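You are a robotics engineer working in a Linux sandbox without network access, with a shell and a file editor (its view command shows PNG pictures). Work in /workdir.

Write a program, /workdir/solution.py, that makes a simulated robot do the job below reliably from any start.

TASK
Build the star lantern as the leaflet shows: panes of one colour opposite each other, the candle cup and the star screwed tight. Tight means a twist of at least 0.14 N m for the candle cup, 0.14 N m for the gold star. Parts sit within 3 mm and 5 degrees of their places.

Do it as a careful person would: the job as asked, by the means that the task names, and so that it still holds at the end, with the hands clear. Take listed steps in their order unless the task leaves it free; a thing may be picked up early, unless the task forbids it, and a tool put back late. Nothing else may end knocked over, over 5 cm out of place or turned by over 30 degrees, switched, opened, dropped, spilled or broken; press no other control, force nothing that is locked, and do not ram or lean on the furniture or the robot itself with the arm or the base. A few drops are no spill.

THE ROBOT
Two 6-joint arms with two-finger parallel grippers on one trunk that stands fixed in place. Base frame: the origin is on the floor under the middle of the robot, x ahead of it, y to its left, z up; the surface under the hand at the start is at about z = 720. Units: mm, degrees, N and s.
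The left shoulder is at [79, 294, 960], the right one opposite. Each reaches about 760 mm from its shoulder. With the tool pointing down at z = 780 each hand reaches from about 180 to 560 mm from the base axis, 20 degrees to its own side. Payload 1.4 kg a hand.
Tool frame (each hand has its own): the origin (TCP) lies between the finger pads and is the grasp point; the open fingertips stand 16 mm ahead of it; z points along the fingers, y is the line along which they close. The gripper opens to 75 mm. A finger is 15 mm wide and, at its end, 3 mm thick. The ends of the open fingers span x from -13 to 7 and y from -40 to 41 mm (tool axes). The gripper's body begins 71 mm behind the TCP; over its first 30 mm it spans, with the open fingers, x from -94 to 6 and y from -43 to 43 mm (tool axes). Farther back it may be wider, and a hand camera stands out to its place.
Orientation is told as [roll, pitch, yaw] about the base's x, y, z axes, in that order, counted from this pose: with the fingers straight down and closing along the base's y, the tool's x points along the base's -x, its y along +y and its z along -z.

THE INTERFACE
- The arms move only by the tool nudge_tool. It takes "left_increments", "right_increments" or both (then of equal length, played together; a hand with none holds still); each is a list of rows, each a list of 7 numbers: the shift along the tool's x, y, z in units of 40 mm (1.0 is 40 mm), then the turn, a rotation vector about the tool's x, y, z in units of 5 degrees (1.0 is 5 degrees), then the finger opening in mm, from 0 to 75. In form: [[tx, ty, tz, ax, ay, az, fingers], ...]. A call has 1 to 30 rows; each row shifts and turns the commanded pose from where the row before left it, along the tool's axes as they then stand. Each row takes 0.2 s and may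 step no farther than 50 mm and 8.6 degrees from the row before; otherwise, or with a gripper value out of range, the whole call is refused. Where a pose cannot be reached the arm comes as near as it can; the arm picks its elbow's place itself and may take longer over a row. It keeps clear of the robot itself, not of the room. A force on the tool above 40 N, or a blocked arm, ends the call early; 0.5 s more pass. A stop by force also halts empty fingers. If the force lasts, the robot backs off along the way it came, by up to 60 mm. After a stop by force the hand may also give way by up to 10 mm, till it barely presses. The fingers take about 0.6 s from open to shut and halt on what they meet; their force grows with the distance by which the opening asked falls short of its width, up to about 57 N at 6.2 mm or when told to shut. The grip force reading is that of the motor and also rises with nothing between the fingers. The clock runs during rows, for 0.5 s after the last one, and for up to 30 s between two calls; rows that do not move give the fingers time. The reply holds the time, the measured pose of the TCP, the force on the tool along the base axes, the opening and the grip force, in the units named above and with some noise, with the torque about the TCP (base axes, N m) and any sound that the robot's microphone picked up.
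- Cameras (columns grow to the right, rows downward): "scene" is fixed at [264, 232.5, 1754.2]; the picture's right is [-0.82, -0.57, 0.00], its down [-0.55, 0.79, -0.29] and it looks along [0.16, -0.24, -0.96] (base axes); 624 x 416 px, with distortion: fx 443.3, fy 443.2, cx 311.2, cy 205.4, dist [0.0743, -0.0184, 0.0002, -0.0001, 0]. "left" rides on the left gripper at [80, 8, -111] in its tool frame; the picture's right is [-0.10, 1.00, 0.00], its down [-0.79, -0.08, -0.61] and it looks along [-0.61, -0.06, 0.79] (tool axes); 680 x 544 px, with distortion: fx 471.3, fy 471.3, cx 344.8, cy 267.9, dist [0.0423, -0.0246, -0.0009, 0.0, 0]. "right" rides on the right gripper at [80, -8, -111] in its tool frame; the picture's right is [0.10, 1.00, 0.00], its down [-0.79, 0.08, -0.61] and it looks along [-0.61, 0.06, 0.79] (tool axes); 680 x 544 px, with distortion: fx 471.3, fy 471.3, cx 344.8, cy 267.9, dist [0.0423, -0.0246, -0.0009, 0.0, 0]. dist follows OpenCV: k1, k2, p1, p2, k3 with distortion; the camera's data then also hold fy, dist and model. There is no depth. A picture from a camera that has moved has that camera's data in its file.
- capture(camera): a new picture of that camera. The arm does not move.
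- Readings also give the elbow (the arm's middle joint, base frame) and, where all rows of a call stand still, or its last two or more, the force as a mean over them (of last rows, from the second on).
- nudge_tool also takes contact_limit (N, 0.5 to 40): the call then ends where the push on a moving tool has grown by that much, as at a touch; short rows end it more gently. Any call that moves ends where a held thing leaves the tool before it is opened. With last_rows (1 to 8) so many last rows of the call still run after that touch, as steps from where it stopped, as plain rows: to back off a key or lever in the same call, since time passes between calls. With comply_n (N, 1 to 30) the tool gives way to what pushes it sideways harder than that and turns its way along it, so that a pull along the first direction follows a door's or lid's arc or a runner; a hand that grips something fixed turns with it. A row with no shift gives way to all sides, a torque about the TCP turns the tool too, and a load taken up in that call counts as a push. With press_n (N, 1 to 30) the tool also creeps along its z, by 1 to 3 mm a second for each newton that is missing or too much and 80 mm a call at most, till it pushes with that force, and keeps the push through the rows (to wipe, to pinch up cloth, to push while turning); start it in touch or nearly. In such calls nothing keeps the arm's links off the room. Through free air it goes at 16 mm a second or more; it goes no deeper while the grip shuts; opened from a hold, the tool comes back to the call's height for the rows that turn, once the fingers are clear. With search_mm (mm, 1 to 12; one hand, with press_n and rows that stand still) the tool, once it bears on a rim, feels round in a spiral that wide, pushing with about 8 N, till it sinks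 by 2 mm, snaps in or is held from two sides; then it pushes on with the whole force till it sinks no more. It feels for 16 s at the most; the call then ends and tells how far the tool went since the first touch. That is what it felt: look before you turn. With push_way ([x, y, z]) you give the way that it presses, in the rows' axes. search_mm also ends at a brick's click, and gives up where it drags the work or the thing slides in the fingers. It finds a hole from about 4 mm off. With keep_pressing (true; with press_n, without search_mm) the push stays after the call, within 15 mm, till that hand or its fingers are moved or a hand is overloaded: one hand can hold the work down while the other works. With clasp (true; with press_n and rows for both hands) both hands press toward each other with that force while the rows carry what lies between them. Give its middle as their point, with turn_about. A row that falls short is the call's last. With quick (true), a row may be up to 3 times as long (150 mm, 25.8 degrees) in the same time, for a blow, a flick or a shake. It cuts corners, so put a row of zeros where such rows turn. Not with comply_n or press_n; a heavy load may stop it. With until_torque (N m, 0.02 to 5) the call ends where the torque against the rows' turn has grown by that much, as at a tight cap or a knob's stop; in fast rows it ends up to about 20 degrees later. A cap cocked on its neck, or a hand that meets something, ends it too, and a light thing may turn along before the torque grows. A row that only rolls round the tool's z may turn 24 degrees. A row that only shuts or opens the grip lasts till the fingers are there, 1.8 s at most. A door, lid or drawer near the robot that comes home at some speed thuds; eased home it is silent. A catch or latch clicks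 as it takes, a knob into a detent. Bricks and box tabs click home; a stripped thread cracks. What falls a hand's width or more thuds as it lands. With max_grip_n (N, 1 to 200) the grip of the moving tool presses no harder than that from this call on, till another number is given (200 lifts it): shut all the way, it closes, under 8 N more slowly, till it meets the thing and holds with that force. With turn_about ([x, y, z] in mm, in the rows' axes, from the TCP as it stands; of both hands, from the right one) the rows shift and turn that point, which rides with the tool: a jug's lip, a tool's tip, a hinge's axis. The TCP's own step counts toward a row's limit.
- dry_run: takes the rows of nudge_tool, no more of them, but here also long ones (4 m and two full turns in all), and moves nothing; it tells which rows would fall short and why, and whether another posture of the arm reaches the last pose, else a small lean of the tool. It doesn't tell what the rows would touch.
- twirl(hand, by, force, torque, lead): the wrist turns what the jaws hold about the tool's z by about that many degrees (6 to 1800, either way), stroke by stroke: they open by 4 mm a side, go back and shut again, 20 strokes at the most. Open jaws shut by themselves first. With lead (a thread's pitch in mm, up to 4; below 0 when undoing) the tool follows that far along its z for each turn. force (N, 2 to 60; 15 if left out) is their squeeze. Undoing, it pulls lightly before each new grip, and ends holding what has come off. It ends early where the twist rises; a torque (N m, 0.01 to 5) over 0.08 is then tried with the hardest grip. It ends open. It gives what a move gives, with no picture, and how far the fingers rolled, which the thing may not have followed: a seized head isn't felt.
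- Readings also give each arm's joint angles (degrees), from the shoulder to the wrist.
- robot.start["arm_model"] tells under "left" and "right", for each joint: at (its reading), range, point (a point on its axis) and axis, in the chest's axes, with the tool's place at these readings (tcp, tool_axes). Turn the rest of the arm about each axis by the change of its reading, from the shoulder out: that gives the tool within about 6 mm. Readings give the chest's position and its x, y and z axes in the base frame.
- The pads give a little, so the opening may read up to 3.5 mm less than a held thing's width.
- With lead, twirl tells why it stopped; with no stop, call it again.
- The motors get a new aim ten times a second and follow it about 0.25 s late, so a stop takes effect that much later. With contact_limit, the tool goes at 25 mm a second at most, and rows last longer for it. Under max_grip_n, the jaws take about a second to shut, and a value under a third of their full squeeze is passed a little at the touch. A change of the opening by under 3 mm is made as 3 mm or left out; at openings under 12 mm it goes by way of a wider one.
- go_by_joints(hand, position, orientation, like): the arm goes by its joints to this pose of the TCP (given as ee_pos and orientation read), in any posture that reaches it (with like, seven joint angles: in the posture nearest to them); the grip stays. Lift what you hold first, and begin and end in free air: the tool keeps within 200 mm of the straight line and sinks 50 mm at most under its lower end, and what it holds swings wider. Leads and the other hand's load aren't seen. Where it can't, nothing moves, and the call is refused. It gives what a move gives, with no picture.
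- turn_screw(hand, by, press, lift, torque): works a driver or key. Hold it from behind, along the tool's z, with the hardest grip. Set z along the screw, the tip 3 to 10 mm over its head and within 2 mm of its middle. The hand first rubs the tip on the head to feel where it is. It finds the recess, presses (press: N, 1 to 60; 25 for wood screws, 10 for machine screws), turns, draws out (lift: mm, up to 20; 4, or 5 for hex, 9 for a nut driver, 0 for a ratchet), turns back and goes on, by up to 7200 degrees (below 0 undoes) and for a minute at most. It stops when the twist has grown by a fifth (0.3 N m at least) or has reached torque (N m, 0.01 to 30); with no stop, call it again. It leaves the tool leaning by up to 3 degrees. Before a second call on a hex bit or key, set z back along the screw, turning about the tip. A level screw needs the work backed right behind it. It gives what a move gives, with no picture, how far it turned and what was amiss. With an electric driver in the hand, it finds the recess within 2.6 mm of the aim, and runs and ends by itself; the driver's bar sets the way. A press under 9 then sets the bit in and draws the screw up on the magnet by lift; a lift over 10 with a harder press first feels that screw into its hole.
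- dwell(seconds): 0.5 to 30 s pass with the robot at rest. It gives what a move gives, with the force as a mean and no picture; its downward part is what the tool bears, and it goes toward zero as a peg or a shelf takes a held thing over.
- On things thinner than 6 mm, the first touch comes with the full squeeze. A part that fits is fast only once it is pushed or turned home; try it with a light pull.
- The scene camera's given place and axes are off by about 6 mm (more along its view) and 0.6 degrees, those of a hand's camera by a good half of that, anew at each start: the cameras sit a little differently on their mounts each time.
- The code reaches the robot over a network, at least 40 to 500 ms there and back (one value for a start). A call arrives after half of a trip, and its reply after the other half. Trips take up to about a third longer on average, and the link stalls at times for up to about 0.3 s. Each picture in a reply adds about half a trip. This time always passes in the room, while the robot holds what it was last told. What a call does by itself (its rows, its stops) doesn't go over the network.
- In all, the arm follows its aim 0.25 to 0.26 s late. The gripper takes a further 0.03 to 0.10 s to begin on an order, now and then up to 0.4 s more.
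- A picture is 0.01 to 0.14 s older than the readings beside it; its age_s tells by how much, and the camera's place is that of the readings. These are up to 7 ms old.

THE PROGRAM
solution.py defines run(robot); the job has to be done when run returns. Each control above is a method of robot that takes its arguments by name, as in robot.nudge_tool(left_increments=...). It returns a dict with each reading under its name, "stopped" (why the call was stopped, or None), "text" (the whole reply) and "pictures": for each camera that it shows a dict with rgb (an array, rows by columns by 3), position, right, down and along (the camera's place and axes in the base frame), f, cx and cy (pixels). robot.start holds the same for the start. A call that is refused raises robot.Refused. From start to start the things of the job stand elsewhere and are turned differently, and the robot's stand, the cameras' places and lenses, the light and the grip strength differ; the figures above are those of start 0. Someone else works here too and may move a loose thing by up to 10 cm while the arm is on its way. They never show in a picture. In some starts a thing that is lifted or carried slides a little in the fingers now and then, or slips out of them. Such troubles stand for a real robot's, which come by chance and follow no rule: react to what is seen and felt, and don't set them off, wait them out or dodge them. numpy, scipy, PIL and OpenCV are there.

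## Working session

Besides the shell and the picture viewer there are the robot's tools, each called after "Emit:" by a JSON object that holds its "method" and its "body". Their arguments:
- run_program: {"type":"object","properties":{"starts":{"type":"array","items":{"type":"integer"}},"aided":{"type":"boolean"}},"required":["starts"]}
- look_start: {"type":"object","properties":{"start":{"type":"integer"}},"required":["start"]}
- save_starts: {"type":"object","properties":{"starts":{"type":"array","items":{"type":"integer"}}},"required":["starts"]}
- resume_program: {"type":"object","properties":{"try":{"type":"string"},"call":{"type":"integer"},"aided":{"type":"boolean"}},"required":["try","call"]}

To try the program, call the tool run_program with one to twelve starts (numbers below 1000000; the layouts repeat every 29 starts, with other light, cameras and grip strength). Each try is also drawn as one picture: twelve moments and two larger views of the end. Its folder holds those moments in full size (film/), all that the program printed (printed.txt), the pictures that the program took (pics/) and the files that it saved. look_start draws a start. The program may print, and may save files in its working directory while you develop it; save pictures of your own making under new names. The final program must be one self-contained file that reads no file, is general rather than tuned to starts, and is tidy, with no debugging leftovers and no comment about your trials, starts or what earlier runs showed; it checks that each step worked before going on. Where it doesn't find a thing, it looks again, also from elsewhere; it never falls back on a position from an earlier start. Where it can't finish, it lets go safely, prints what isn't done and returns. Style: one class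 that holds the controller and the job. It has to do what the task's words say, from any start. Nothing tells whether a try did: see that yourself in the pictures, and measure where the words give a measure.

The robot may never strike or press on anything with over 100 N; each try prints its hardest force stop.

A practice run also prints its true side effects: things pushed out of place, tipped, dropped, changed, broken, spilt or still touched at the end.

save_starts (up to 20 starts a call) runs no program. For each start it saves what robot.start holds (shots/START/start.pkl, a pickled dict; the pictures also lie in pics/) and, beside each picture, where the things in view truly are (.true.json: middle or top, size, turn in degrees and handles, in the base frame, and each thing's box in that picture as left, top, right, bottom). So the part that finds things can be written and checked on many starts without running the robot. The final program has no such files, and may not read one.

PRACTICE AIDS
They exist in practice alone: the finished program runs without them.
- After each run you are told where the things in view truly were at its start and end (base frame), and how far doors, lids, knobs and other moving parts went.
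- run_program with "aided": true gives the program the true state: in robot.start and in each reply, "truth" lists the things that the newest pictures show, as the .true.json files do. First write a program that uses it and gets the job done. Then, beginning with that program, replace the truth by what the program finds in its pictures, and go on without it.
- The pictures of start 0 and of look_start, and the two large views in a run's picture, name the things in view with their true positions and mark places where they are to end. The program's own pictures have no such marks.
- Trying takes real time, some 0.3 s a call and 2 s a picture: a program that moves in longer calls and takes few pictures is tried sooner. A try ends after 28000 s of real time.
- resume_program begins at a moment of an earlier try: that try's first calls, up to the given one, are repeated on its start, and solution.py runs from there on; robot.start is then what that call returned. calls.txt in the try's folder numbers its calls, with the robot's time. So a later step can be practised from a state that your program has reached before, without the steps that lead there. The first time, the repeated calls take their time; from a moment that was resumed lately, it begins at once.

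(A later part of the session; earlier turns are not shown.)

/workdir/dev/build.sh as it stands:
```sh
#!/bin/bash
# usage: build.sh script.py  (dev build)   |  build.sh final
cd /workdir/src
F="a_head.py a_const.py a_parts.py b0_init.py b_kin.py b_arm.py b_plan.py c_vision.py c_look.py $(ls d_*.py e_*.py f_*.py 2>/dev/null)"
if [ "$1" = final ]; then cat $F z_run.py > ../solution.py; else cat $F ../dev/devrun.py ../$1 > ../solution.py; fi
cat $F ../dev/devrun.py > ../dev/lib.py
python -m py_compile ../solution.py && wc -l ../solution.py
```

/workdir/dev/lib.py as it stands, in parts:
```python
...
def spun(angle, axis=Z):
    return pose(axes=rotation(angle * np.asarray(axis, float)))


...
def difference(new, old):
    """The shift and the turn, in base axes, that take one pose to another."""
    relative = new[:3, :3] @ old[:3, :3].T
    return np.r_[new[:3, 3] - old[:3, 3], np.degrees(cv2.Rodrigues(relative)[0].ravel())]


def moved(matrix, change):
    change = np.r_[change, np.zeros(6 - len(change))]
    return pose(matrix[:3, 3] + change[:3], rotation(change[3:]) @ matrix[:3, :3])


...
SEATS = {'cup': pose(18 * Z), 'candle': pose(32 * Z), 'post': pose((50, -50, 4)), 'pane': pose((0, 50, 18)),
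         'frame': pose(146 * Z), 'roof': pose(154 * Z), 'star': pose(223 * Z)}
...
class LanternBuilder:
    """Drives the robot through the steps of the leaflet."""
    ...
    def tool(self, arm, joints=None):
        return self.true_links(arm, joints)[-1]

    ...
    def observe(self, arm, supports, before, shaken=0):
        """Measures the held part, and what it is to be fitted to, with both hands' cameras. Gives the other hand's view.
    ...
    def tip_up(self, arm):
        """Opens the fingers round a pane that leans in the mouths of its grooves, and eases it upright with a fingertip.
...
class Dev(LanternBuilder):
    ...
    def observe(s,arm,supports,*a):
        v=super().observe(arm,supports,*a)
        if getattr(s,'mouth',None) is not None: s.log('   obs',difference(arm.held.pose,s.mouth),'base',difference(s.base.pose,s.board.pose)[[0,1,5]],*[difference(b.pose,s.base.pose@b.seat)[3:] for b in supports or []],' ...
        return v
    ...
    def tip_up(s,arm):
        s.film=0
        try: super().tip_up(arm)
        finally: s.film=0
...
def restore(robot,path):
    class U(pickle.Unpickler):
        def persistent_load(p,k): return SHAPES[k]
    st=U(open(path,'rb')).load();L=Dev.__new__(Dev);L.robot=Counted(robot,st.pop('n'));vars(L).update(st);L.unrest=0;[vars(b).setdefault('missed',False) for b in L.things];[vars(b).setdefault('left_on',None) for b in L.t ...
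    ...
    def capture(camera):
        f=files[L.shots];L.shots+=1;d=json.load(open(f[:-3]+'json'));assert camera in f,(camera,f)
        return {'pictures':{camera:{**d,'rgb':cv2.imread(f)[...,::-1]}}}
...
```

View /workdir/tmp/m.png

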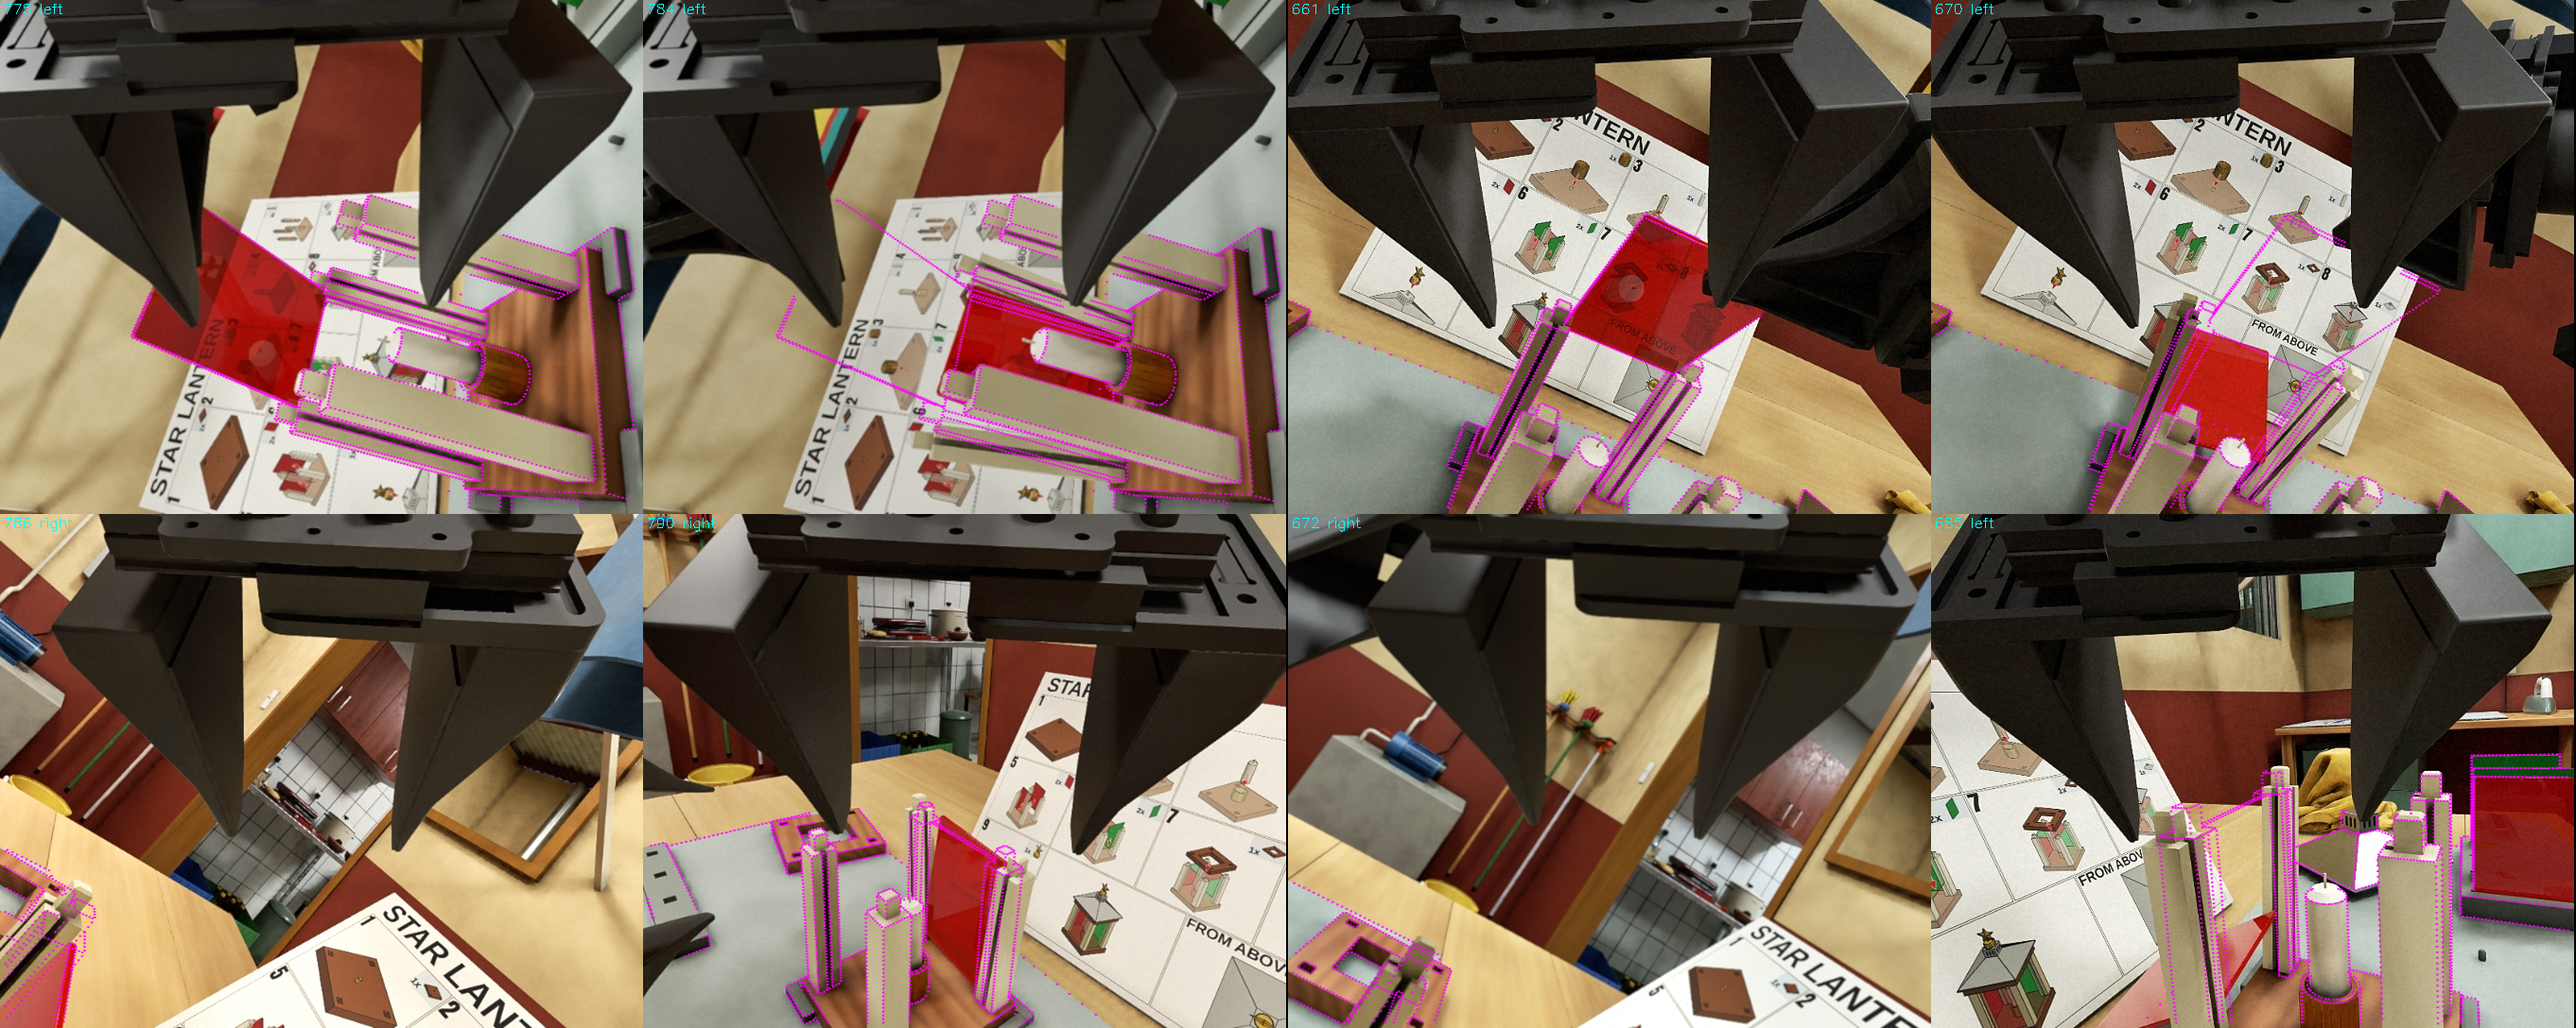

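```bash
cd /workdir; ls runs/038_start141/ck | grep -n "077\|078" | head; ls runs/038_start121/ck | grep "066\|067"; cat > t/tip.py <<'E'
def truth_line(L):
    th=L.robot.last_truth;th=th.get('things',th) if isinstance(th,dict) else th
    out=[]
    for t in th:
        c=np.array(t['centre'])-L.B
        if abs(c[1])<90 and -40<c[0]<140 and (('post' in t['name'] and c[0]>20) or 'pane' in t['name']): out.append((t['name'][-4:],round(c[1]),f"{t['name'][-4:]} {c.round(1).tolist()} t{t.get('tilt')} y{t.get('yaw')}"))
    return ' | '.join(o[2] for o in sorted(out))
def run(robot):
    t=robot.start['time'];name,ck=('141','0774') if t>1600 else ('121','0660')
    L=restore(robot,f'/workdir/runs/038_start{name}/ck/{ck}.pkl');L.limit=1e9
    arm=L.arms[1];seat=spun(-90)@SEATS['pane']
    posts=[post for post in L.posts if np.linalg.norm((post.seat-seat)[:2,3])<60]
    L.observe(arm,posts,None);print('start',truth_line(L))
    old=L.slide
    def slide(arm,goal,*a,**k):
        start=L.tool(arm);ch=difference(goal,start)
        for share in (0.5,1):
            old(arm,moved(start,share*ch),*a,**k);L.robot.capture(camera='left');print('w%.0f'%arm.width,truth_line(L))
    L.slide=slide
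    LanternBuilder.tip_up(L,arm)
E
dev/build.sh t/tip.py
```

```text
156:0770.pkl
157:0774.pkl
158:0783.pkl
159:0784.pkl
160:0785.pkl
161:0789.pkl
0066.pkl
0660.pkl
0669.pkl
0670.pkl
0671.pkl
0675.pkl
0678.pkl
2429 ../solution.py
```

Emit:
{"method": "resume_program", "body": {"try": "038_start141", "call": 774, "aided": true}}

```text
start 141: the program ran to its end; ended at 1745 s after 27 calls; force stops 0; side effects: none; picture: runs/039_start141/film.png
truly, at the start (base frame, mm): short candle middle [461.0, -100.0, 765.0], turned -13.0 degrees; grooved post middle [530.0, 210.0, 807.0], turned -90.0 degrees; grooved post middle [530.0, 270.0, 807.0], turned -90.0 degrees; grooved post middle [530.0, 330.0, 807.0], turned -90.0 degrees; grooved post middle [530.0, 390.0, 807.0], turned -90.0 degrees; red pane middle [540.0, -217.0, 793.0], turned 0.0 degrees; green pane middle [540.0, -269.0, 793.0], turned 0.0 degrees; red pane middle [540.0, -321.0, 793.0], turned 0.0 degrees; green pane middle [540.0, -373.0, 793.0], turned 0.0 degrees; top frame middle [728.0, 319.0, 738.0], turned -101.0 degrees; tin roof middle [692.0, -290.0, 768.0], turned 82.0 degrees; candle cup middle [538.0, 40.0, 744.0], turned 12.0 degrees; gold star middle [476.0, -53.0, 737.0], turned 14.0 degrees
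truly, at the end (base frame, mm): short candle middle [660.0, 11.0, 797.0], turned -12.0 degrees; grooved post middle [610.0, -40.0, 811.0], turned -179.0 degrees; grooved post middle [609.0, 60.0, 811.0], turned 90.0 degrees; grooved post middle [710.0, 60.0, 811.0], turned 90.0 degrees; grooved post middle [709.0, -40.0, 811.0], turned -89.0 degrees; red pane middle [710.0, 9.0, 811.0], turned 90.0 degrees; green pane middle [540.0, -270.0, 793.0], turned 0.0 degrees; red pane middle [540.0, -322.0, 793.0], turned 0.0 degrees; green pane middle [540.0, -374.0, 793.0], turned 0.0 degrees; top frame middle [728.0, 319.0, 738.0], turned -101.0 degrees; tin roof middle [692.0, -290.0, 768.0], turned 82.0 degrees; candle cup middle [659.0, 10.0, 762.0], turned -35.0 degrees; lantern board middle [615.0, 10.0, 734.0], turned -90.0 degrees; lantern base middle [659.0, 10.0, 742.0], turned -90.0 degrees; lantern leaflet middle [919.0, -64.0, 853.0], turned -88.0 degrees
start pane [13.0, 0.0, 195.0] t37 y90.0 | post [49.0, -50.0, 82.0] t0 y-92.0 | post [49.0, 50.0, 82.0] t180 y90.0
w14 pane [15.0, 0.0, 195.0] t37 y90.0 | post [51.0, -50.0, 82.0] t1 y-91.0 | post [50.0, 50.0, 82.0] t179 y90.0
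w14 pane [17.0, 0.0, 194.0] t38 y90.0 | post [52.0, -50.0, 82.0] t2 y-90.0 | post [52.0, 50.0, 82.0] t178 y90.0
w24 pane [20.0, 0.0, 194.0] t39 y91.0 | post [54.0, -50.0, 83.0] t4 y-90.0 | post [54.0, 50.0, 82.0] t176 y90.0
w24 pane [25.0, 0.0, 197.0] t33 y91.0 | post [54.0, -50.0, 83.0] t4 y-90.0 | post [54.0, 50.0, 83.0] t176 y90.0
w36 pane [28.0, 0.0, 198.0] t31 y90.0 | post [54.0, -50.0, 83.0] t4 y-90.0 | post [54.0, 50.0, 83.0] t176 y90.0
w36 pane [34.0, 0.0, 201.0] t24 y90.0 | post [54.0, -50.0, 83.0] t4 y-90.0 | post [54.0, 50.0, 83.0] t176 y90.0
w48 pane [37.0, 0.0, 201.0] t21 y90.0 | post [54.0, -50.0, 83.0] t4 y-90.0 | post [54.0, 50.0, 83.0] t176 y90.0
w48 pane [42.0, 0.0, 202.0] t16 y90.0 | post [54.0, -50.0, 83.0] t4 y-90.0 | post [54.0, 50.0, 83.0] t176 y90.0
w51 pane [46.0, 0.0, 202.0] t12 y90.0 | post [54.0, -50.0, 83.0] t4 y-90.0 | post [54.0, 50.0, 83.0] t176 y90.0
w51 pane [50.0, -1.0, 82.0] t0 y90.0 | post [49.0, -50.0, 82.0] t0 y-89.0 | post [50.0, 50.0, 82.0] t180 y90.0
w51 pane [50.0, -1.0, 82.0] t0 y90.0 | post [49.0, -50.0, 82.0] t0 y-89.0 | post [50.0, 50.0, 82.0] t180 y90.0
w51 pane [50.0, -1.0, 82.0] t0 y90.0 | post [49.0, -50.0, 82.0] t0 y-89.0 | post [50.0, 50.0, 82.0] t180 y90.0
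```

```bash
cd /workdir; wc -l src/*; cat dev/build.sh; cat src/f_fit.py
```

```text
    62 src/a_const.py
   139 src/a_head.py
   130 src/a_parts.py
    33 src/b0_init.py
   182 src/b_arm.py
    45 src/b_kin.py
   150 src/b_plan.py
   294 src/c_look.py
   219 src/c_vision.py
    86 src/d_survey.py
   168 src/e_choose.py
   175 src/e_grip.py
   309 src/f_fit.py
    82 src/f_screw.py
   162 src/f_steps.py
     4 src/z_run.py
  2240 total
#!/bin/bash
# usage: build.sh script.py  (dev build)   |  build.sh final
cd /workdir/src
F="a_head.py a_const.py a_parts.py b0_init.py b_kin.py b_arm.py b_plan.py c_vision.py c_look.py $(ls d_*.py e_*.py f_*.py 2>/dev/null)"
if [ "$1" = final ]; then cat $F z_run.py > ../solution.py; else cat $F ../dev/devrun.py ../$1 > ../solution.py; fi
cat $F ../dev/devrun.py > ../dev/lib.py
python -m py_compile ../solution.py && wc -l ../solution.py

    # ---------------------------------------------------------------- fitting a part

    def seat_now(self, seat, supports):
        """A seat of the base's frame, shifted and turned by as much as the parts that bear it stand off their own.

        With None for its supports, the seat is a fixed one in the robot's frame.
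        """
        seat = seat if supports is None else self.base.pose @ seat
        if not supports:
            return seat
        due = [square(5, seat[2, 3], *(self.base.pose @ body.seat)[:2, 3]) for body in supports]
        real = np.concatenate([placed(body.pose @ inverse(self.base.pose @ body.seat), top) for body, top in zip(supports, due)])
        due = np.concatenate(due)
        old, new = (points - points.mean(0) for points in (due, real))
        turn = np.degrees(np.arctan2(np.cross(old, new)[:, 2].sum(), (old * new).sum()))
        return pose(real.mean(0)) @ spun(turn) @ pose(-due.mean(0)) @ seat

    def loosen(self, supports):
        """Allows for the play of the base in its brackets, and of some parts on their seats."""
        supports = supports or []
        self.base.guess = moved(self.board.pose, np.clip(difference(self.base.pose, self.board.pose), -1.2, 1.2))
        self.base.spread = spread((0.6, 0.6, 0.03), (0.03, 0.03, 0.5))
        for body in supports:
            body.guess = self.base.pose @ body.seat
            body.spread = spread(0.3, (0.5, 0.5, 1)) if body.kind == 'post' else spread((0.8, 0.8, 0.3), (0.2, 0.2, 0.8))
        return [self.base, *supports]

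    def observe(self, arm, supports, before, shaken=0):
        """Measures the held part, and what it is to be fitted to, with both hands' cameras. Gives the other hand's view.

        An earlier measurement is taken in, if there is one. A pane's own camera sees too little of it,
        but it is known to lie flat between the fingers.
        """
        part, views = arm.held, [self.look(self.other(arm))]
        if part.kind != 'pane':
            views.append(self.look(arm))
        part.guess, part.spread = part.pose, self.held_spread(arm)
        if before:
            part.guess = self.forward(arm, arm.joints) @ before.grasp
            part.spread = 3 * (before.doubt + shaken) + spread(0.25, 0.1)
        elif part.kind == 'pane':
            normal, up = np.sign(arm.grasp[1, 1]) * Y, unit(arm.grasp[:3, 2] * (1, 0, 1))
            part.guess = self.tool(arm) @ pose(arm.grasp[:3, 3] * (1, 0, 1), np.c_[np.cross(normal, up), normal, up])
            part.spread = part.spread + spread(1.5, 0.15)
        expected = part.pose
        self.measure(views, part, self.loosen(supports))
        if part.score < 0.5:
            part.guess, part.spread = expected, 16 * self.held_spread(arm)
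            self.measure(views, part, self.loosen(supports))
        if part.score < 0.45 or part.marks < 25:
            part.pose = expected
            raise Setback(f'the {part.kind} is not seen in the hand')
        for body in self.loosen(supports):
            body.missed = body.score < 0.25 and body.marks > 60
            if body.missed:
                raise Setback(f'the {body.kind} is not as it was left')
        arm.grasp = inverse(self.tool(arm)) @ part.pose
        if part.kind == 'post' and part.pose[:3, 0] @ expected[:3, 0] < 0.7:
            raise Setback('the grooves of the post face another way')
        return views[0]

    def over_mouth(self, arm, mouth, gap):
        """The tool pose from which the shoulder alone swings the held part into a mouth, and the weights of a miss there.

        From high up, a pane's swing has to lead between the posts' tenons first.
        """
        goal = self.reach(arm, mouth @ inverse(arm.grasp))
        if np.isnan(goal).any():
            raise Setback(f'the seat of the {arm.held.kind} is out of reach with this grip')
        swing = self.jacobian(arm, goal, mouth[:3, 3])[:, 1]
        above, along_swing = self.tool(arm, goal + gap / swing[2] * np.eye(6)[1]), np.eye(6)
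        along_swing[:2, 2] = -swing[:2] / swing[2]
        if arm.held.kind == 'pane' and mouth[2, 3] > self.base.pose[2, 3] + 100:
            above = moved(above, (11 if gap > 14 else -1) * (along_swing[:3, 2] @ mouth[:3, 0]) * mouth[:3, 0])
        return above, self.tolerance(arm.held) @ along_swing

    def line_up(self, arm, mouth, supports, before, gap, enough=1.4):
        """Measures the held part and corrects it in turn, till it is ready to swing in. Gives the last measurement."""
        part = arm.held
        for attempt in range(7):
            view = self.observe(arm, supports, before)
            above, weights = self.over_mouth(arm, self.seat_now(mouth, supports), gap)
            miss = np.linalg.norm(weights @ difference(above @ arm.grasp, part.pose)) - 0.3 * attempt
            if miss < enough or attempt == 6:
                return Record(grasp=inverse(self.forward(arm, arm.joints)) @ part.pose, doubt=part.doubt, view=view,
                              ready=miss < enough)
            self.aim(arm, above, (above @ arm.grasp)[:3, 3], weights, 8)

    def bring(self, arm, mouth, supports):
        """Carries the held part over where it meets the lantern and lines it up, as seen from one side or two.

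        A pane is watched face on and then edge on.
        """
        part, way, before = arm.held, HANDLING[arm.held.kind], None
        place, pane = self.seat_now(mouth, supports), part.kind == 'pane'
        self.travel(arm, self.reach(arm, lifted(place, way.hover) @ inverse(arm.grasp)))
        view = self.look(arm)
        part.guess, part.spread = part.pose, self.held_spread(arm)
        part.doubt = part.spread
        if not pane:
            self.measure([view], part, self.loosen(supports))
            part.pose = part.guess
        for enough, heading in ((3, np.cross(Z, place[:3, 0])), (1.4, place[:3, 0])):
            if before is None or pane or self.vagueness(part) > 0.5:
                part.spread = 3 * part.doubt
                watched = self.watch(self.other(arm), part.pose[:3, 3] + 10 * Z, [part],
                                     avoid=[before.view] if before else [], heading=heading if pane else None)
                if not (watched or before or supports is None):
                    raise Setback(f'there is no place to watch the {part.kind} from')
            before = self.line_up(arm, mouth, supports, before, way.gap, enough)
        if pane and before.ready:
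            self.swing(arm, self.height_over(part, mouth, supports) - 7)
        return before

    def height_over(self, part, seat, supports):
        return part.pose[2, 3] - self.seat_now(seat, supports)[2, 3]

    def wiggles(self, arm, size):
        """Turns of single joints, to and fro, that shift the held part's foot sideways by about some millimetres."""
        part, band, turns = arm.held, self.band(arm, arm.joints), []
        effects = self.jacobian(arm, arm.joints, part.pose[:3, 3]) * np.array([1, 1, 1, 0.3, 0.3, 1.5])[:, None]
        across = unit(np.cross(Z, part.pose[:3, 0]))
        for direction in [across] if part.kind == 'pane' else [across, part.pose[:3, 0]]:
            gains = np.abs(direction @ effects[:3])
            joint = (gains / (np.linalg.norm(effects, axis=0) + 0.3) * (1, 0, 0, 1, 1, 1)).argmax()
            turn = (band[joint] + min(size / gains[joint], 2.5)) * np.eye(6)[joint]
            turns += [share * turn for share in (0.6, 0.8, 1, 1, -0.5, -0.7, -0.85, -1, -1, 0.6, 0)]
        return turns

    def swing(self, arm, depth, more=(), level=None):
        """Lowers or lifts the held part with the shoulder alone. Till below some level, it goes on by more (depth, wiggle)."""
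        part, shoulder = arm.held, np.eye(6)[1]
        rate = -self.jacobian(arm, arm.joints, part.pose[:3, 3])[2, 1]
        start, band = self.resting(arm, arm.joints), np.sign(depth) * self.band(arm, arm.joints)[1]
        turn = 0.8 * band
        for beyond, size in ((0, 0), *more):
            turns = np.linspace(turn, band + (depth + beyond) / rate, 3 if size else 2 + int(abs(depth) / 3))
            aims = [start + turn * shoulder for turn in turns]
            self.play(arm, aims + [aims[-1] + wiggle for wiggle in (self.wiggles(arm, size) if size else (0, 0))])
            self.check_hold(arm)
            turn = turns[-1]
            if more and part.pose[2, 3] < level:
                return

    def press(self, arm, force, point, steps=4):
        """Leans the joints' aims so that a point on the tool bears on what it touches with a force."""
        lean, band = self.lean(arm, arm.joints, force, point), self.band(arm, arm.joints)
        goal = self.resting(arm, arm.joints) + lean + np.clip(lean, -band, band)
        return self.play(arm, np.linspace(arm.aimed, goal, steps + 1)[1:])

    def swing_in(self, arm, mouth, supports, before):
        """Swings the lined up part down. Tells whether its foot has gone into its hole or grooves, or over its pegs.

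        A part that goes in deep tells by the readings; with a leaning pane or a thread it takes a look. A pane is not
        wiggled, as the loose posts would only follow it.
        """
        part, level, lean = arm.held, self.seat_now(mouth, supports)[2, 3], np.arccos(min(mouth[2, 2], 1))
        depth, shallow, felt, seen = part.pose[2, 3] - level, lean > 0.05 or part.kind in THREADED, 0, 2.2
        if part.kind == 'pane' and supports:
            dip = min((4.1 - 2.9 * np.cos(lean)) / np.tan(lean + 0.01) - 1.45 * np.sin(lean), 4)
            felt, seen = 0.8 * dip, 0.75 * dip - 0.85
            self.swing(arm, depth + 7.5)
        else:
            self.swing(arm, depth + (6 if shallow else 8), ((3, 2.5), (7, 4.5)), level - (4.5 if shallow else 6))
        if level - part.pose[2, 3] > 6 and not shallow:
            return True
        if level - part.pose[2, 3] < felt:
            return False
        try:
            self.observe(arm, supports, before, spread(0.8, 0.4))
        except Setback:
            return False
        off = (part.pose - self.seat_now(mouth, supports))[:3, 3]
        return off[2] < -seen and abs(off @ mouth[:3, 0]) < 3 and abs(off @ mouth[:3, 1]) < 3.5

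    def in_grooves(self, arm, posts):
        """Whether the held pane reaches into the grooves of both its posts. It pushes aside a post whose groove it has missed."""
        pane, watcher, laps = arm.held, self.other(arm), []
        across, leaning = unit(np.cross(Z, pane.pose[:3, 0])), pane.pose[2, 2] < 0.995
        doubt = spread(0.3, 0.4 + 1.6 * np.abs(across))
        for post in posts:
            post.spread = doubt
        if not self.watch(watcher, placed(self.base.pose, 135 * Z) + (pane.pose - self.base.pose)[:3, 3] * (1, 1, 0), posts,
                          heading=across):
            return True
        view = self.observe(arm, posts, None) if leaning else self.look(watcher, posts)
        for post in posts:
            upright = post.pose = post.guess = self.base.pose @ post.seat
            post.spread = doubt
            self.measure([view], post)
            laps.append(54 - abs(placed(inverse(pane.pose) @ (post.pose if post.score > 0.45 else upright), 142 * Z)[0]))
            post.pose = upright
        return min(laps) > 1 if leaning else sum(laps) > 4

    def enter(self, arm, mouth, supports):
        """Gets the held part's foot in. Where it is held up, it is lifted and tried again a little to one side."""
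        part, way = arm.held, HANDLING[arm.held.kind]
        for sides in ((0, 0.5, -0.6), (0, -0.6, 0.8), (0, 1.3, -1.3)):
            before = self.bring(arm, mouth, supports)
            for number, side in enumerate(sides * int(before.ready)):
                if number or part.kind == 'pane':
                    gap = np.clip(self.height_over(part, mouth, supports), 4, 11 if part.kind == 'pane' else 8)
                    before = self.line_up(arm, mouth @ pose(side * Y), supports, before, gap)
                if before.ready and self.swing_in(arm, mouth, supports, before):
                    return
                self.swing(arm, self.height_over(part, mouth, supports) - 8)
                before.doubt = before.doubt + spread(0.4, 0.2)
            self.swing(arm, self.height_over(part, mouth, supports) - way.hover)
        raise Setback(f'the {part.kind} does not go in')

    def lower(self, arm, berth):
        """Lowers the held part from its mouth to where it is let go, setting it right at times. Tells whether it got there."""
        part, goal = arm.held, berth @ inverse(arm.grasp)
        height, weights = part.pose[2, 3] - berth[2, 3], np.diag([1, 0.8, 0.15, 1, 1, 0.8]) @ self.in_axes(berth)
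        for rise in [*np.arange(height - 18, 12, -28), 0]:
            self.slide(arm, lifted(goal, rise))
            arrived = part.pose[2, 3] - berth[2, 3] < rise + 9
            if rise == 0 or not arrived:
                return arrived
            self.aim(arm, lifted(goal, rise), part.pose[:3, 3], weights, 3)

    def tip_up(self, arm):
        """Opens the fingers round a pane that leans in the mouths of its grooves, and eases it upright with a fingertip.

        The tip keeps to the middle of the pane, and the hand turns as far as the arm's reach asks for.
        """
        pane, tool, arm.held = arm.held, self.tool(arm), None
        self.relax(arm)
        inward = unit(pane.pose[:3, 2] * (1, 1, 0))
        stages, side = ((14, 0.1), (24, 0.3), (36, 0.55), (48, 0.8), (50, 1)), np.sign(tool[:3, 1] @ inward)
        tip, ways = placed(tool, (3, 1.5 * side, 14)), list(itertools.product(range(-45, 46, 3), (-20, -10, 0, 10, 20)))
        travel = pane.pose[:3, 3] + 2 * inward + 78 * Z - tip
        sweeps = np.array([[pose(tip + share * (travel + shift * pane.pose[:3, 0]), rotation(share * yaw * Z) @ tool[:3, :3])
                            @ pose((-3, -side * opening / 2, -14)) for opening, share in stages] for yaw, shift in ways])
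        postures = self.reach(arm, sweeps)
        merits = np.nan_to_num(self.poise(postures)).clip(0, 0.65) + self.leeway(postures).clip(-1, 8) / 20
        for (arm.opening, _), goal in zip(stages, sweeps[(merits.min(1) - np.abs(ways).sum(1) / 250).argmax()]):
            self.slide(arm, goal, 0.3)
        self.play(arm, [arm.aimed] * 3)
        self.slide(arm, lifted(self.tool(arm), 20))

    def check_slid(self, arm, pane, mouth):
        """Raises a setback if a pane still stands in the mouths of its grooves, where its foot looks like its top on the seat."""
        view, pane.guess = self.look(self.other(arm), [pane]), mouth
        pane.spread = spread(1.5, 1 + 20 * np.abs(mouth[:3, 0]))
        self.match(view, [pane], pane, [mouth @ spun(lean, X) for lean in range(-40, 41, 3)], 8, self.known([pane]))
        if pane.score > 0.45 and self.stands_out(view, pane, self.tint(view, pane.colour), True) > 0.45:
            pane.firm = False
            raise Setback('the pane is stuck between the posts')

    def claim(self, arm, places):
        """Keeps the other arm out of the room that this one needs to take its part to some places and let go."""
        tools = places @ inverse(arm.grasp)
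        soon = self.reach(arm, np.r_[tools, tools @ pose(-STAND_OFF * Z)])
        arm.soon = soon[self.leeway(soon) > 0]

    def fit_in(self, arm, seat, plan, supports):
        """Puts the held part on its seat and lets go."""
        part = arm.held
        self.claim(arm, self.base.pose @ seat @ np.array([plan.mouth, plan.berth]))
        self.enter(arm, seat @ plan.mouth, supports)
        berth, leaning = self.seat_now(seat @ plan.berth, supports), plan.berth[2, 2] < 0.999
        arrived = leaning or self.lower(arm, berth)
        if part.kind == 'pane' and not (arrived and self.in_grooves(arm, supports)):
            for rise in np.linspace(part.pose[2, 3] - berth[2, 3], (plan.mouth - plan.berth)[2, 3] + 25, 5)[1:]:
                self.slide(arm, lifted(berth @ inverse(arm.grasp), rise))
            raise Setback('the pane has missed its grooves')
        if leaning:
            self.tip_up(arm)
            self.check_slid(arm, part, berth)
        else:
            if plan.berth[2, 3] == 0:
                self.press(arm, -4 * Z, part.pose[:3, 3])
            self.let_go(arm)
        arm.soon = []
        self.check_seat(arm, part, seat @ plan.turn, supports)

    def sits(self, part, seat, supports, views):
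        """Whether some views show a part in its place, within the play of its seat, and what bears it unshaken."""
        part.pose = part.guess = lifted(self.seat_now(seat, supports), part.gap)
        part.spread = spread((1, 1, 2), (0.7, 0.7, 60 if part.kind == 'star' else 3))
        self.measure(views, part, self.loosen(supports))
        off = np.abs(difference(part.pose, part.guess))
        return (part.score > 0.45 and part.marks > 20 and off[:3].max() < 2.5 and off[3:5 + (part.kind == 'post')].max() < 4
                and all(body.score > 0.42 for body in supports if body.marks > 50))

    def check_again(self, arm, part, supports):
        """Lets a part that was seated prove it anew."""
        seat, part.seat, part.carrier, part.missed = part.seat, None, None, False
        self.base.riders = [rider for rider in self.base.riders if rider is not part]
        self.check_seat(arm, part, seat, supports)

    def check_seat(self, arm, part, seat, supports):
        """Looks whether a part that has been let go sits in its place. If so, it belongs to the lantern from now on."""
        part.shape, part.pose = SHAPES.get('seated ' + part.kind, part.shape), self.seat_now(seat, supports)
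        views, used = [self.look(each, [part]) for each in self.arms], []
        for watcher in [arm, self.other(arm)] * 2 + [None]:
            if self.sits(part, seat, supports, views):
                part.seat, part.carrier, part.firm, part.left_on = seat, self.base, True, None
                self.base.riders.append(part)
                return
            if watcher:
                part.pose, part.spread = part.guess, spread(2, 2)
                self.watch(watcher, placed(part.pose, 1.5 * part.shape.middle * Z), [part], (215, 270, 330), used, 1.5)
                views = [self.look(watcher, [part])]
                used += views
        part.shape, part.firm, part.left_on = SHAPES[part.kind], False, seat
        raise Setback(f'the {part.kind} is not on its seat')
```

```bash
cd /workdir; cat src/f_screw.py src/f_steps.py src/z_run.py; cat t/tip.py; cat t/full.py
```

```text
    # ---------------------------------------------------------------- screwing

    def way_to_turn(self, part):
        """The arm, the grip and the headings that give the longest stroke round a part."""
        yaws, ways = np.arange(180, -180, -10), []
        for arm, (number, (height, tilt)) in itertools.product(self.arms, enumerate(THREADED[part.kind].grips)):
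            tools = np.array([held_at(part.pose[:3, 3] + height * Z, yaw, tilt) for yaw in yaws])
            scores = self.ease(arm, tools, HANDLING[part.kind].width, [-4], self.obstacles(arm, [part], partner=False))
            for count in range(3, 12):
                runs = sliding_window_view(scores, count).min(1)
                ways.append((runs.max() + 0.25 * count - 0.1 * number, arm, held_at(height * Z, 0, tilt),
                             yaws[runs.argmax()], yaws[runs.argmax() + count - 1]))
        score, *way = max(ways, key=lambda entry: entry[0])
        if score == -np.inf:
            raise Setback(f'no arm can turn the {part.kind}')
        return way

    def gap_under(self, part, supports):
        """Measures how far a threaded part still stands above its seat."""
        views = [self.look(each, [part]) for each in self.arms]
        part.guess, part.spread = part.pose, spread((0.6, 0.6, 1), (0.5, 0.5, 60 if part.kind == 'star' else 0.1))
        self.measure(views, part, self.loosen(supports))
        part.missed = part.score < 0.4
        if part.missed:
            raise Setback(f'the {part.kind} is hard to see on its stud')
        part.gap = part.pose[2, 3] - self.seat_now(part.seat, supports)[2, 3]
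        return part.gap

    def arc(self, arm, part, grip, start, end):
        """The joint path on which a grip goes round a part from one heading to another."""
        postures = self.reach(arm, np.array([pose(part.pose[:3, 3]) @ spun(yaw) @ grip for yaw in np.linspace(start, end, 24)]))
        return np.r_[[arm.joints], postures[1:][np.isfinite(postures[1:]).all(1)]]

    def stroke(self, arm, part, grip, headings, limits):
        """Grips a part and turns it from heading to heading, until the twist twice passes its limit. Gives the twists."""
        tool, twists = pose(part.pose[:3, 3]) @ spun(headings[0]) @ grip, []
        self.aim(arm, tool, tool[:3, 3], np.diag([0.5, 0.7, 0.5, 0.5, 0.5, 0.5]) @ self.in_axes(tool), 5)
        self.fingers(arm, 0, TURNING_SQUEEZE)
        heading, over = headings[0], 0
        for goal, limit in zip(headings[1:], limits):
            goal = heading - 4 if over else goal
            self.follow(arm, self.arc(arm, part, grip, heading, goal), 0.7, False,
                        (-THREADED[part.kind].push * Z, part.pose[:3, 3]))
            heading = goal
            twists.append(self.reply[arm.name + '_wrist_torque'][2])
            over = over + 1 if twists[-1] > limit else 0
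            if over == 2:
                break
        self.relax(arm)
        self.fingers(arm, HANDLING[part.kind].width + SPARE)
        self.play(arm, [arm.aimed] * 2)
        part.pose = part.pose @ spun(heading - headings[0])
        self.follow(arm, self.arc(arm, part, grip, heading, headings[0]), learn=False)
        return np.array(twists), over == 2

    def tighten(self, arm, part, supports, grip, first, last):
        """Turns a part down its thread. Near the end it goes in short steps, until it resists with well over the twist asked.

        The first stroke tells what the arm's own friction adds to the twist that is read.
        """
        gap, steps = part.gap, np.linspace(first, last, (first - last) // 13 + 2)
        limits = self.stroke(arm, part, grip, steps, np.inf + steps)[0] + TIGHT
        for number, turned in enumerate(range(first - last, 2500, first - last)):
            gap = self.gap_under(part, supports) if gap < 2.4 or number % 3 == 0 else gap - 1.25 * (first - last) / 360
            near = gap < 1.4 or turned + first - last > 1000
            if self.stroke(arm, part, grip, steps if near else (first, last), limits if near else [np.inf])[1] and gap < 1.2:
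                return
        raise Setback(f'the {part.kind} does not get tight')

    def screw(self, part, supports):
        """Brings one hand to a threaded part and the other to watch, tightens the part and draws the fingers off."""
        arm, grip, first, last = self.way_to_turn(part)
        arm.soon, width = self.arc(arm, part, grip, first, last)[1::7], HANDLING[part.kind].width
        self.come_up(arm, pose(part.pose[:3, 3]) @ spun(first) @ grip, width)
        self.watch(self.other(arm), part.pose[:3, 3], [part])
        self.gap_under(part, supports)
        self.fingers(arm, width + SPARE)
        try:
            self.tighten(arm, part, supports, grip, first, last)
        finally:
            self.slide(arm, self.tool(arm) @ pose(-STAND_OFF * Z))

    # ---------------------------------------------------------------- the job

    def make_sure(self, parts):
        """Gives the part that is in a hand, or else those of some parts that are still spare, each of them found."""
        spare = [arm.held for arm in self.arms if arm.held] or [part for part in parts if part.seat is None]
        for part in spare:
            if part.pose is None or not (part.firm or self.inspect(part)):
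                self.locate(part)
            part.left_on = None
        return [part for part in spare if self.on_lantern(part)] or spare

    def fetch(self, plan):
        """Gets the part of a plan into the hand, and sets it down again if the plan is a detour."""
        arm, part = plan.arm, plan.part
        part.pose = part.pose @ plan.taken
        if arm.held:
            arm.grasp = arm.grasp @ plan.taken
        else:
            self.take(arm, part, plan.grip)
        if plan.place is not None:
            self.set_down(arm, plan.place)

    def install(self, parts, seat, supports=()):
        """Puts one of some parts on a seat, by way of the board if it has to be gripped anew. Gives that part.

        A part that was left there, but was not seen to sit, first gets another look.
        """
        for part in parts:
            if part.left_on is not None and np.allclose(part.left_on[:3, 3], seat[:3, 3]):
                if self.attempt(partial(self.check_seat, self.arms[0], part, part.left_on, supports)):
                    return part
        for _ in range(4):
            plan = self.plan(self.make_sure(parts), self.base.pose @ seat)
            self.fetch(plan)
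            if plan.place is None:
                self.fit_in(plan.arm, seat, plan, supports)
                return plan.part
        raise Setback(f'no grip on the {parts[0].kind} suits its seat')

    def screw_on(self, part, supports):
        if part.missed:
            self.check_again(self.arms[0], part, supports)
        if part.seat is None:
            self.install([part], SEATS[part.kind], supports)
        self.screw(part, supports)

    def lay_ready(self, part):
        plan = self.plan_ahead(self.make_sure([part])[0])
        if plan:
            self.fetch(plan)
        self.put_back()

    def post_at(self, turn):
        """The post in a corner of the base. It is put there if there is none, and looked at anew if a picture has missed it."""
        seat = spun(turn) @ SEATS['post']
        for post in self.posts:
            if post.seat is not None and np.linalg.norm((post.seat - seat)[:2, 3]) < 10:
                if post.missed and not any(arm.held for arm in self.arms):
                    self.check_again(self.arms[int(seat[1, 3] < 0)], post, [])
                return post
        return self.install(self.posts, seat)

    def put_pane(self, colour, turn):
        posts = [self.post_at(turn + 90), self.post_at(turn + 180)]
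        self.install([pane for pane in self.panes if pane.colour == colour], spun(turn) @ SEATS['pane'], posts)

    def last_look(self):
        """Makes sure that roof and star have stayed in their places."""
        for arm in self.arms:
            self.roof.spread = self.star.spread = spread(2, 2)
            self.watch(arm, self.roof.pose[:3, 3] + 50 * Z, [self.roof, self.star], (270, 330))
        views = [self.look(arm, [self.roof, self.star]) for arm in self.arms]
        if not all(self.sits(part, part.seat, [self.frame], views) for part in (self.roof, self.star)):
            raise Setback('roof and star are not seen in their places')

    def steps(self):
        """The steps of the leaflet, each with its name."""
        posts = (('far right', 0), ('far left', 90), ('near right', -90), ('near left', 180))
        panes = (('far', 'red', -90), ('near', 'red', 90), ('left', 'green', 0), ('right', 'green', 180))
        return [
            ('finding the parts', self.survey),
            ('the candle cup', lambda: self.install([self.cup], SEATS['cup'])),
            ('screwing the cup tight', lambda: self.screw_on(self.cup, [])),
            ('the candle', lambda: self.install([self.candle], SEATS['candle'])),
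            ('laying the gold star ready', lambda: self.lay_ready(self.star)),
            *[(f'the {name} post', partial(self.post_at, turn)) for name, turn in posts],
            *[(f'the {name} {colour} pane', partial(self.put_pane, colour, turn)) for name, colour, turn in panes],
            ('the top frame', lambda: self.install([self.frame], SEATS['frame'], self.posts)),
            ('the roof', lambda: self.install([self.roof], SEATS['roof'], [self.frame])),
            ('the gold star', lambda: self.install([self.star], SEATS['star'], [self.roof])),
            ('screwing the star tight', lambda: self.screw_on(self.star, [self.roof])),
            ('the last look', self.last_look),
        ]

    def attempt(self, action):
        """Runs an action. Tells whether it went without a setback."""
        try:
            action()
            return True
        except (Setback, self.robot.Refused) as setback:
            self.report(f'Setback: {setback}')
            return False
        finally:
            for arm in self.arms:
                arm.soon = []

    @staticmethod
    def report(words):
        print(words)

    def park(self, arm):
        if np.abs(arm.joints - arm.home).max() > 3:
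            self.travel(arm, arm.home)

    def go_home(self):
        """Takes the empty hands out of the way, the one that is farther from the lantern first. A full one goes if it has to."""
        arms = sorted(self.arms, key=lambda arm: -np.linalg.norm((self.tool(arm) - self.base.pose)[:2, 3]))
        for arm in arms:
            if not arm.held and not self.attempt(partial(self.park, arm)):
                self.park(self.other(arm))
                self.park(arm)

    def put_back(self):
        """Puts a part that is in a hand down on the board or into its rack."""
        for arm in self.arms:
            if arm.held:
                take, = self.ways_to_take([arm.held])
                self.fetch(self.detour([arm.held], [take], [(take.scores, take.turns)] * 2))

    def persist(self, step):
        """Repeats a step after each setback, with choices that vary more and more. Tells whether it got done.

        After every second setback, a part that is in a hand is put back, to be gripped anew.
        """
        for number in range(10):
            self.unrest = 0.1 * number
            done = self.attempt(step)
            if self.board:
                self.attempt(self.go_home)
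            if done:
                return True
            if number % 2:
                self.attempt(self.put_back)
        return False

    def give_up(self, undone):
        """Puts back what the hands hold, takes them away and says what is left to do."""
        self.persist(self.put_back)
        for arm in self.arms:
            if arm.held and not self.attempt(partial(self.set_down, arm, arm.held.origin)) and arm.held:
                self.attempt(partial(self.let_go, arm))
        if self.board:
            self.attempt(self.go_home)
        self.report('Not done: ' + ', '.join(undone) + '.')

    def build(self):
        steps = self.steps()
        for number, (_, step) in enumerate(steps):
            if not self.persist(step):
                return self.give_up([name for name, _ in steps[number:]])
        self.report('The lantern is built.')


def run(robot):
    LanternBuilder(robot).build()
def truth_line(L):
    th=L.robot.last_truth;th=th.get('things',th) if isinstance(th,dict) else th
    out=[]
    for t in th:
        c=np.array(t['centre'])-L.B
        if abs(c[1])<90 and -40<c[0]<140 and (('post' in t['name'] and c[0]>20) or 'pane' in t['name']): out.append((t['name'][-4:],round(c[1]),f"{t['name'][-4:]} {c.round(1).tolist()} t{t.get('tilt')} y{t.get('yaw')}"))
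    return ' | '.join(o[2] for o in sorted(out))
def run(robot):
    t=robot.start['time'];name,ck=('141','0774') if t>1600 else ('121','0660')
    L=restore(robot,f'/workdir/runs/038_start{name}/ck/{ck}.pkl');L.limit=1e9
    arm=L.arms[1];seat=spun(-90)@SEATS['pane']
    posts=[post for post in L.posts if np.linalg.norm((post.seat-seat)[:2,3])<60]
    L.observe(arm,posts,None);print('start',truth_line(L))
    old=L.slide
    def slide(arm,goal,*a,**k):
        start=L.tool(arm);ch=difference(goal,start)
        for share in (0.5,1):
            old(arm,moved(start,share*ch),*a,**k);L.robot.capture(camera='left');print('w%.0f'%arm.width,truth_line(L))
    L.slide=slide
    LanternBuilder.tip_up(L,arm)
def run(robot):
    L=begin(robot);L.limit=3700;L.job(-1)
```

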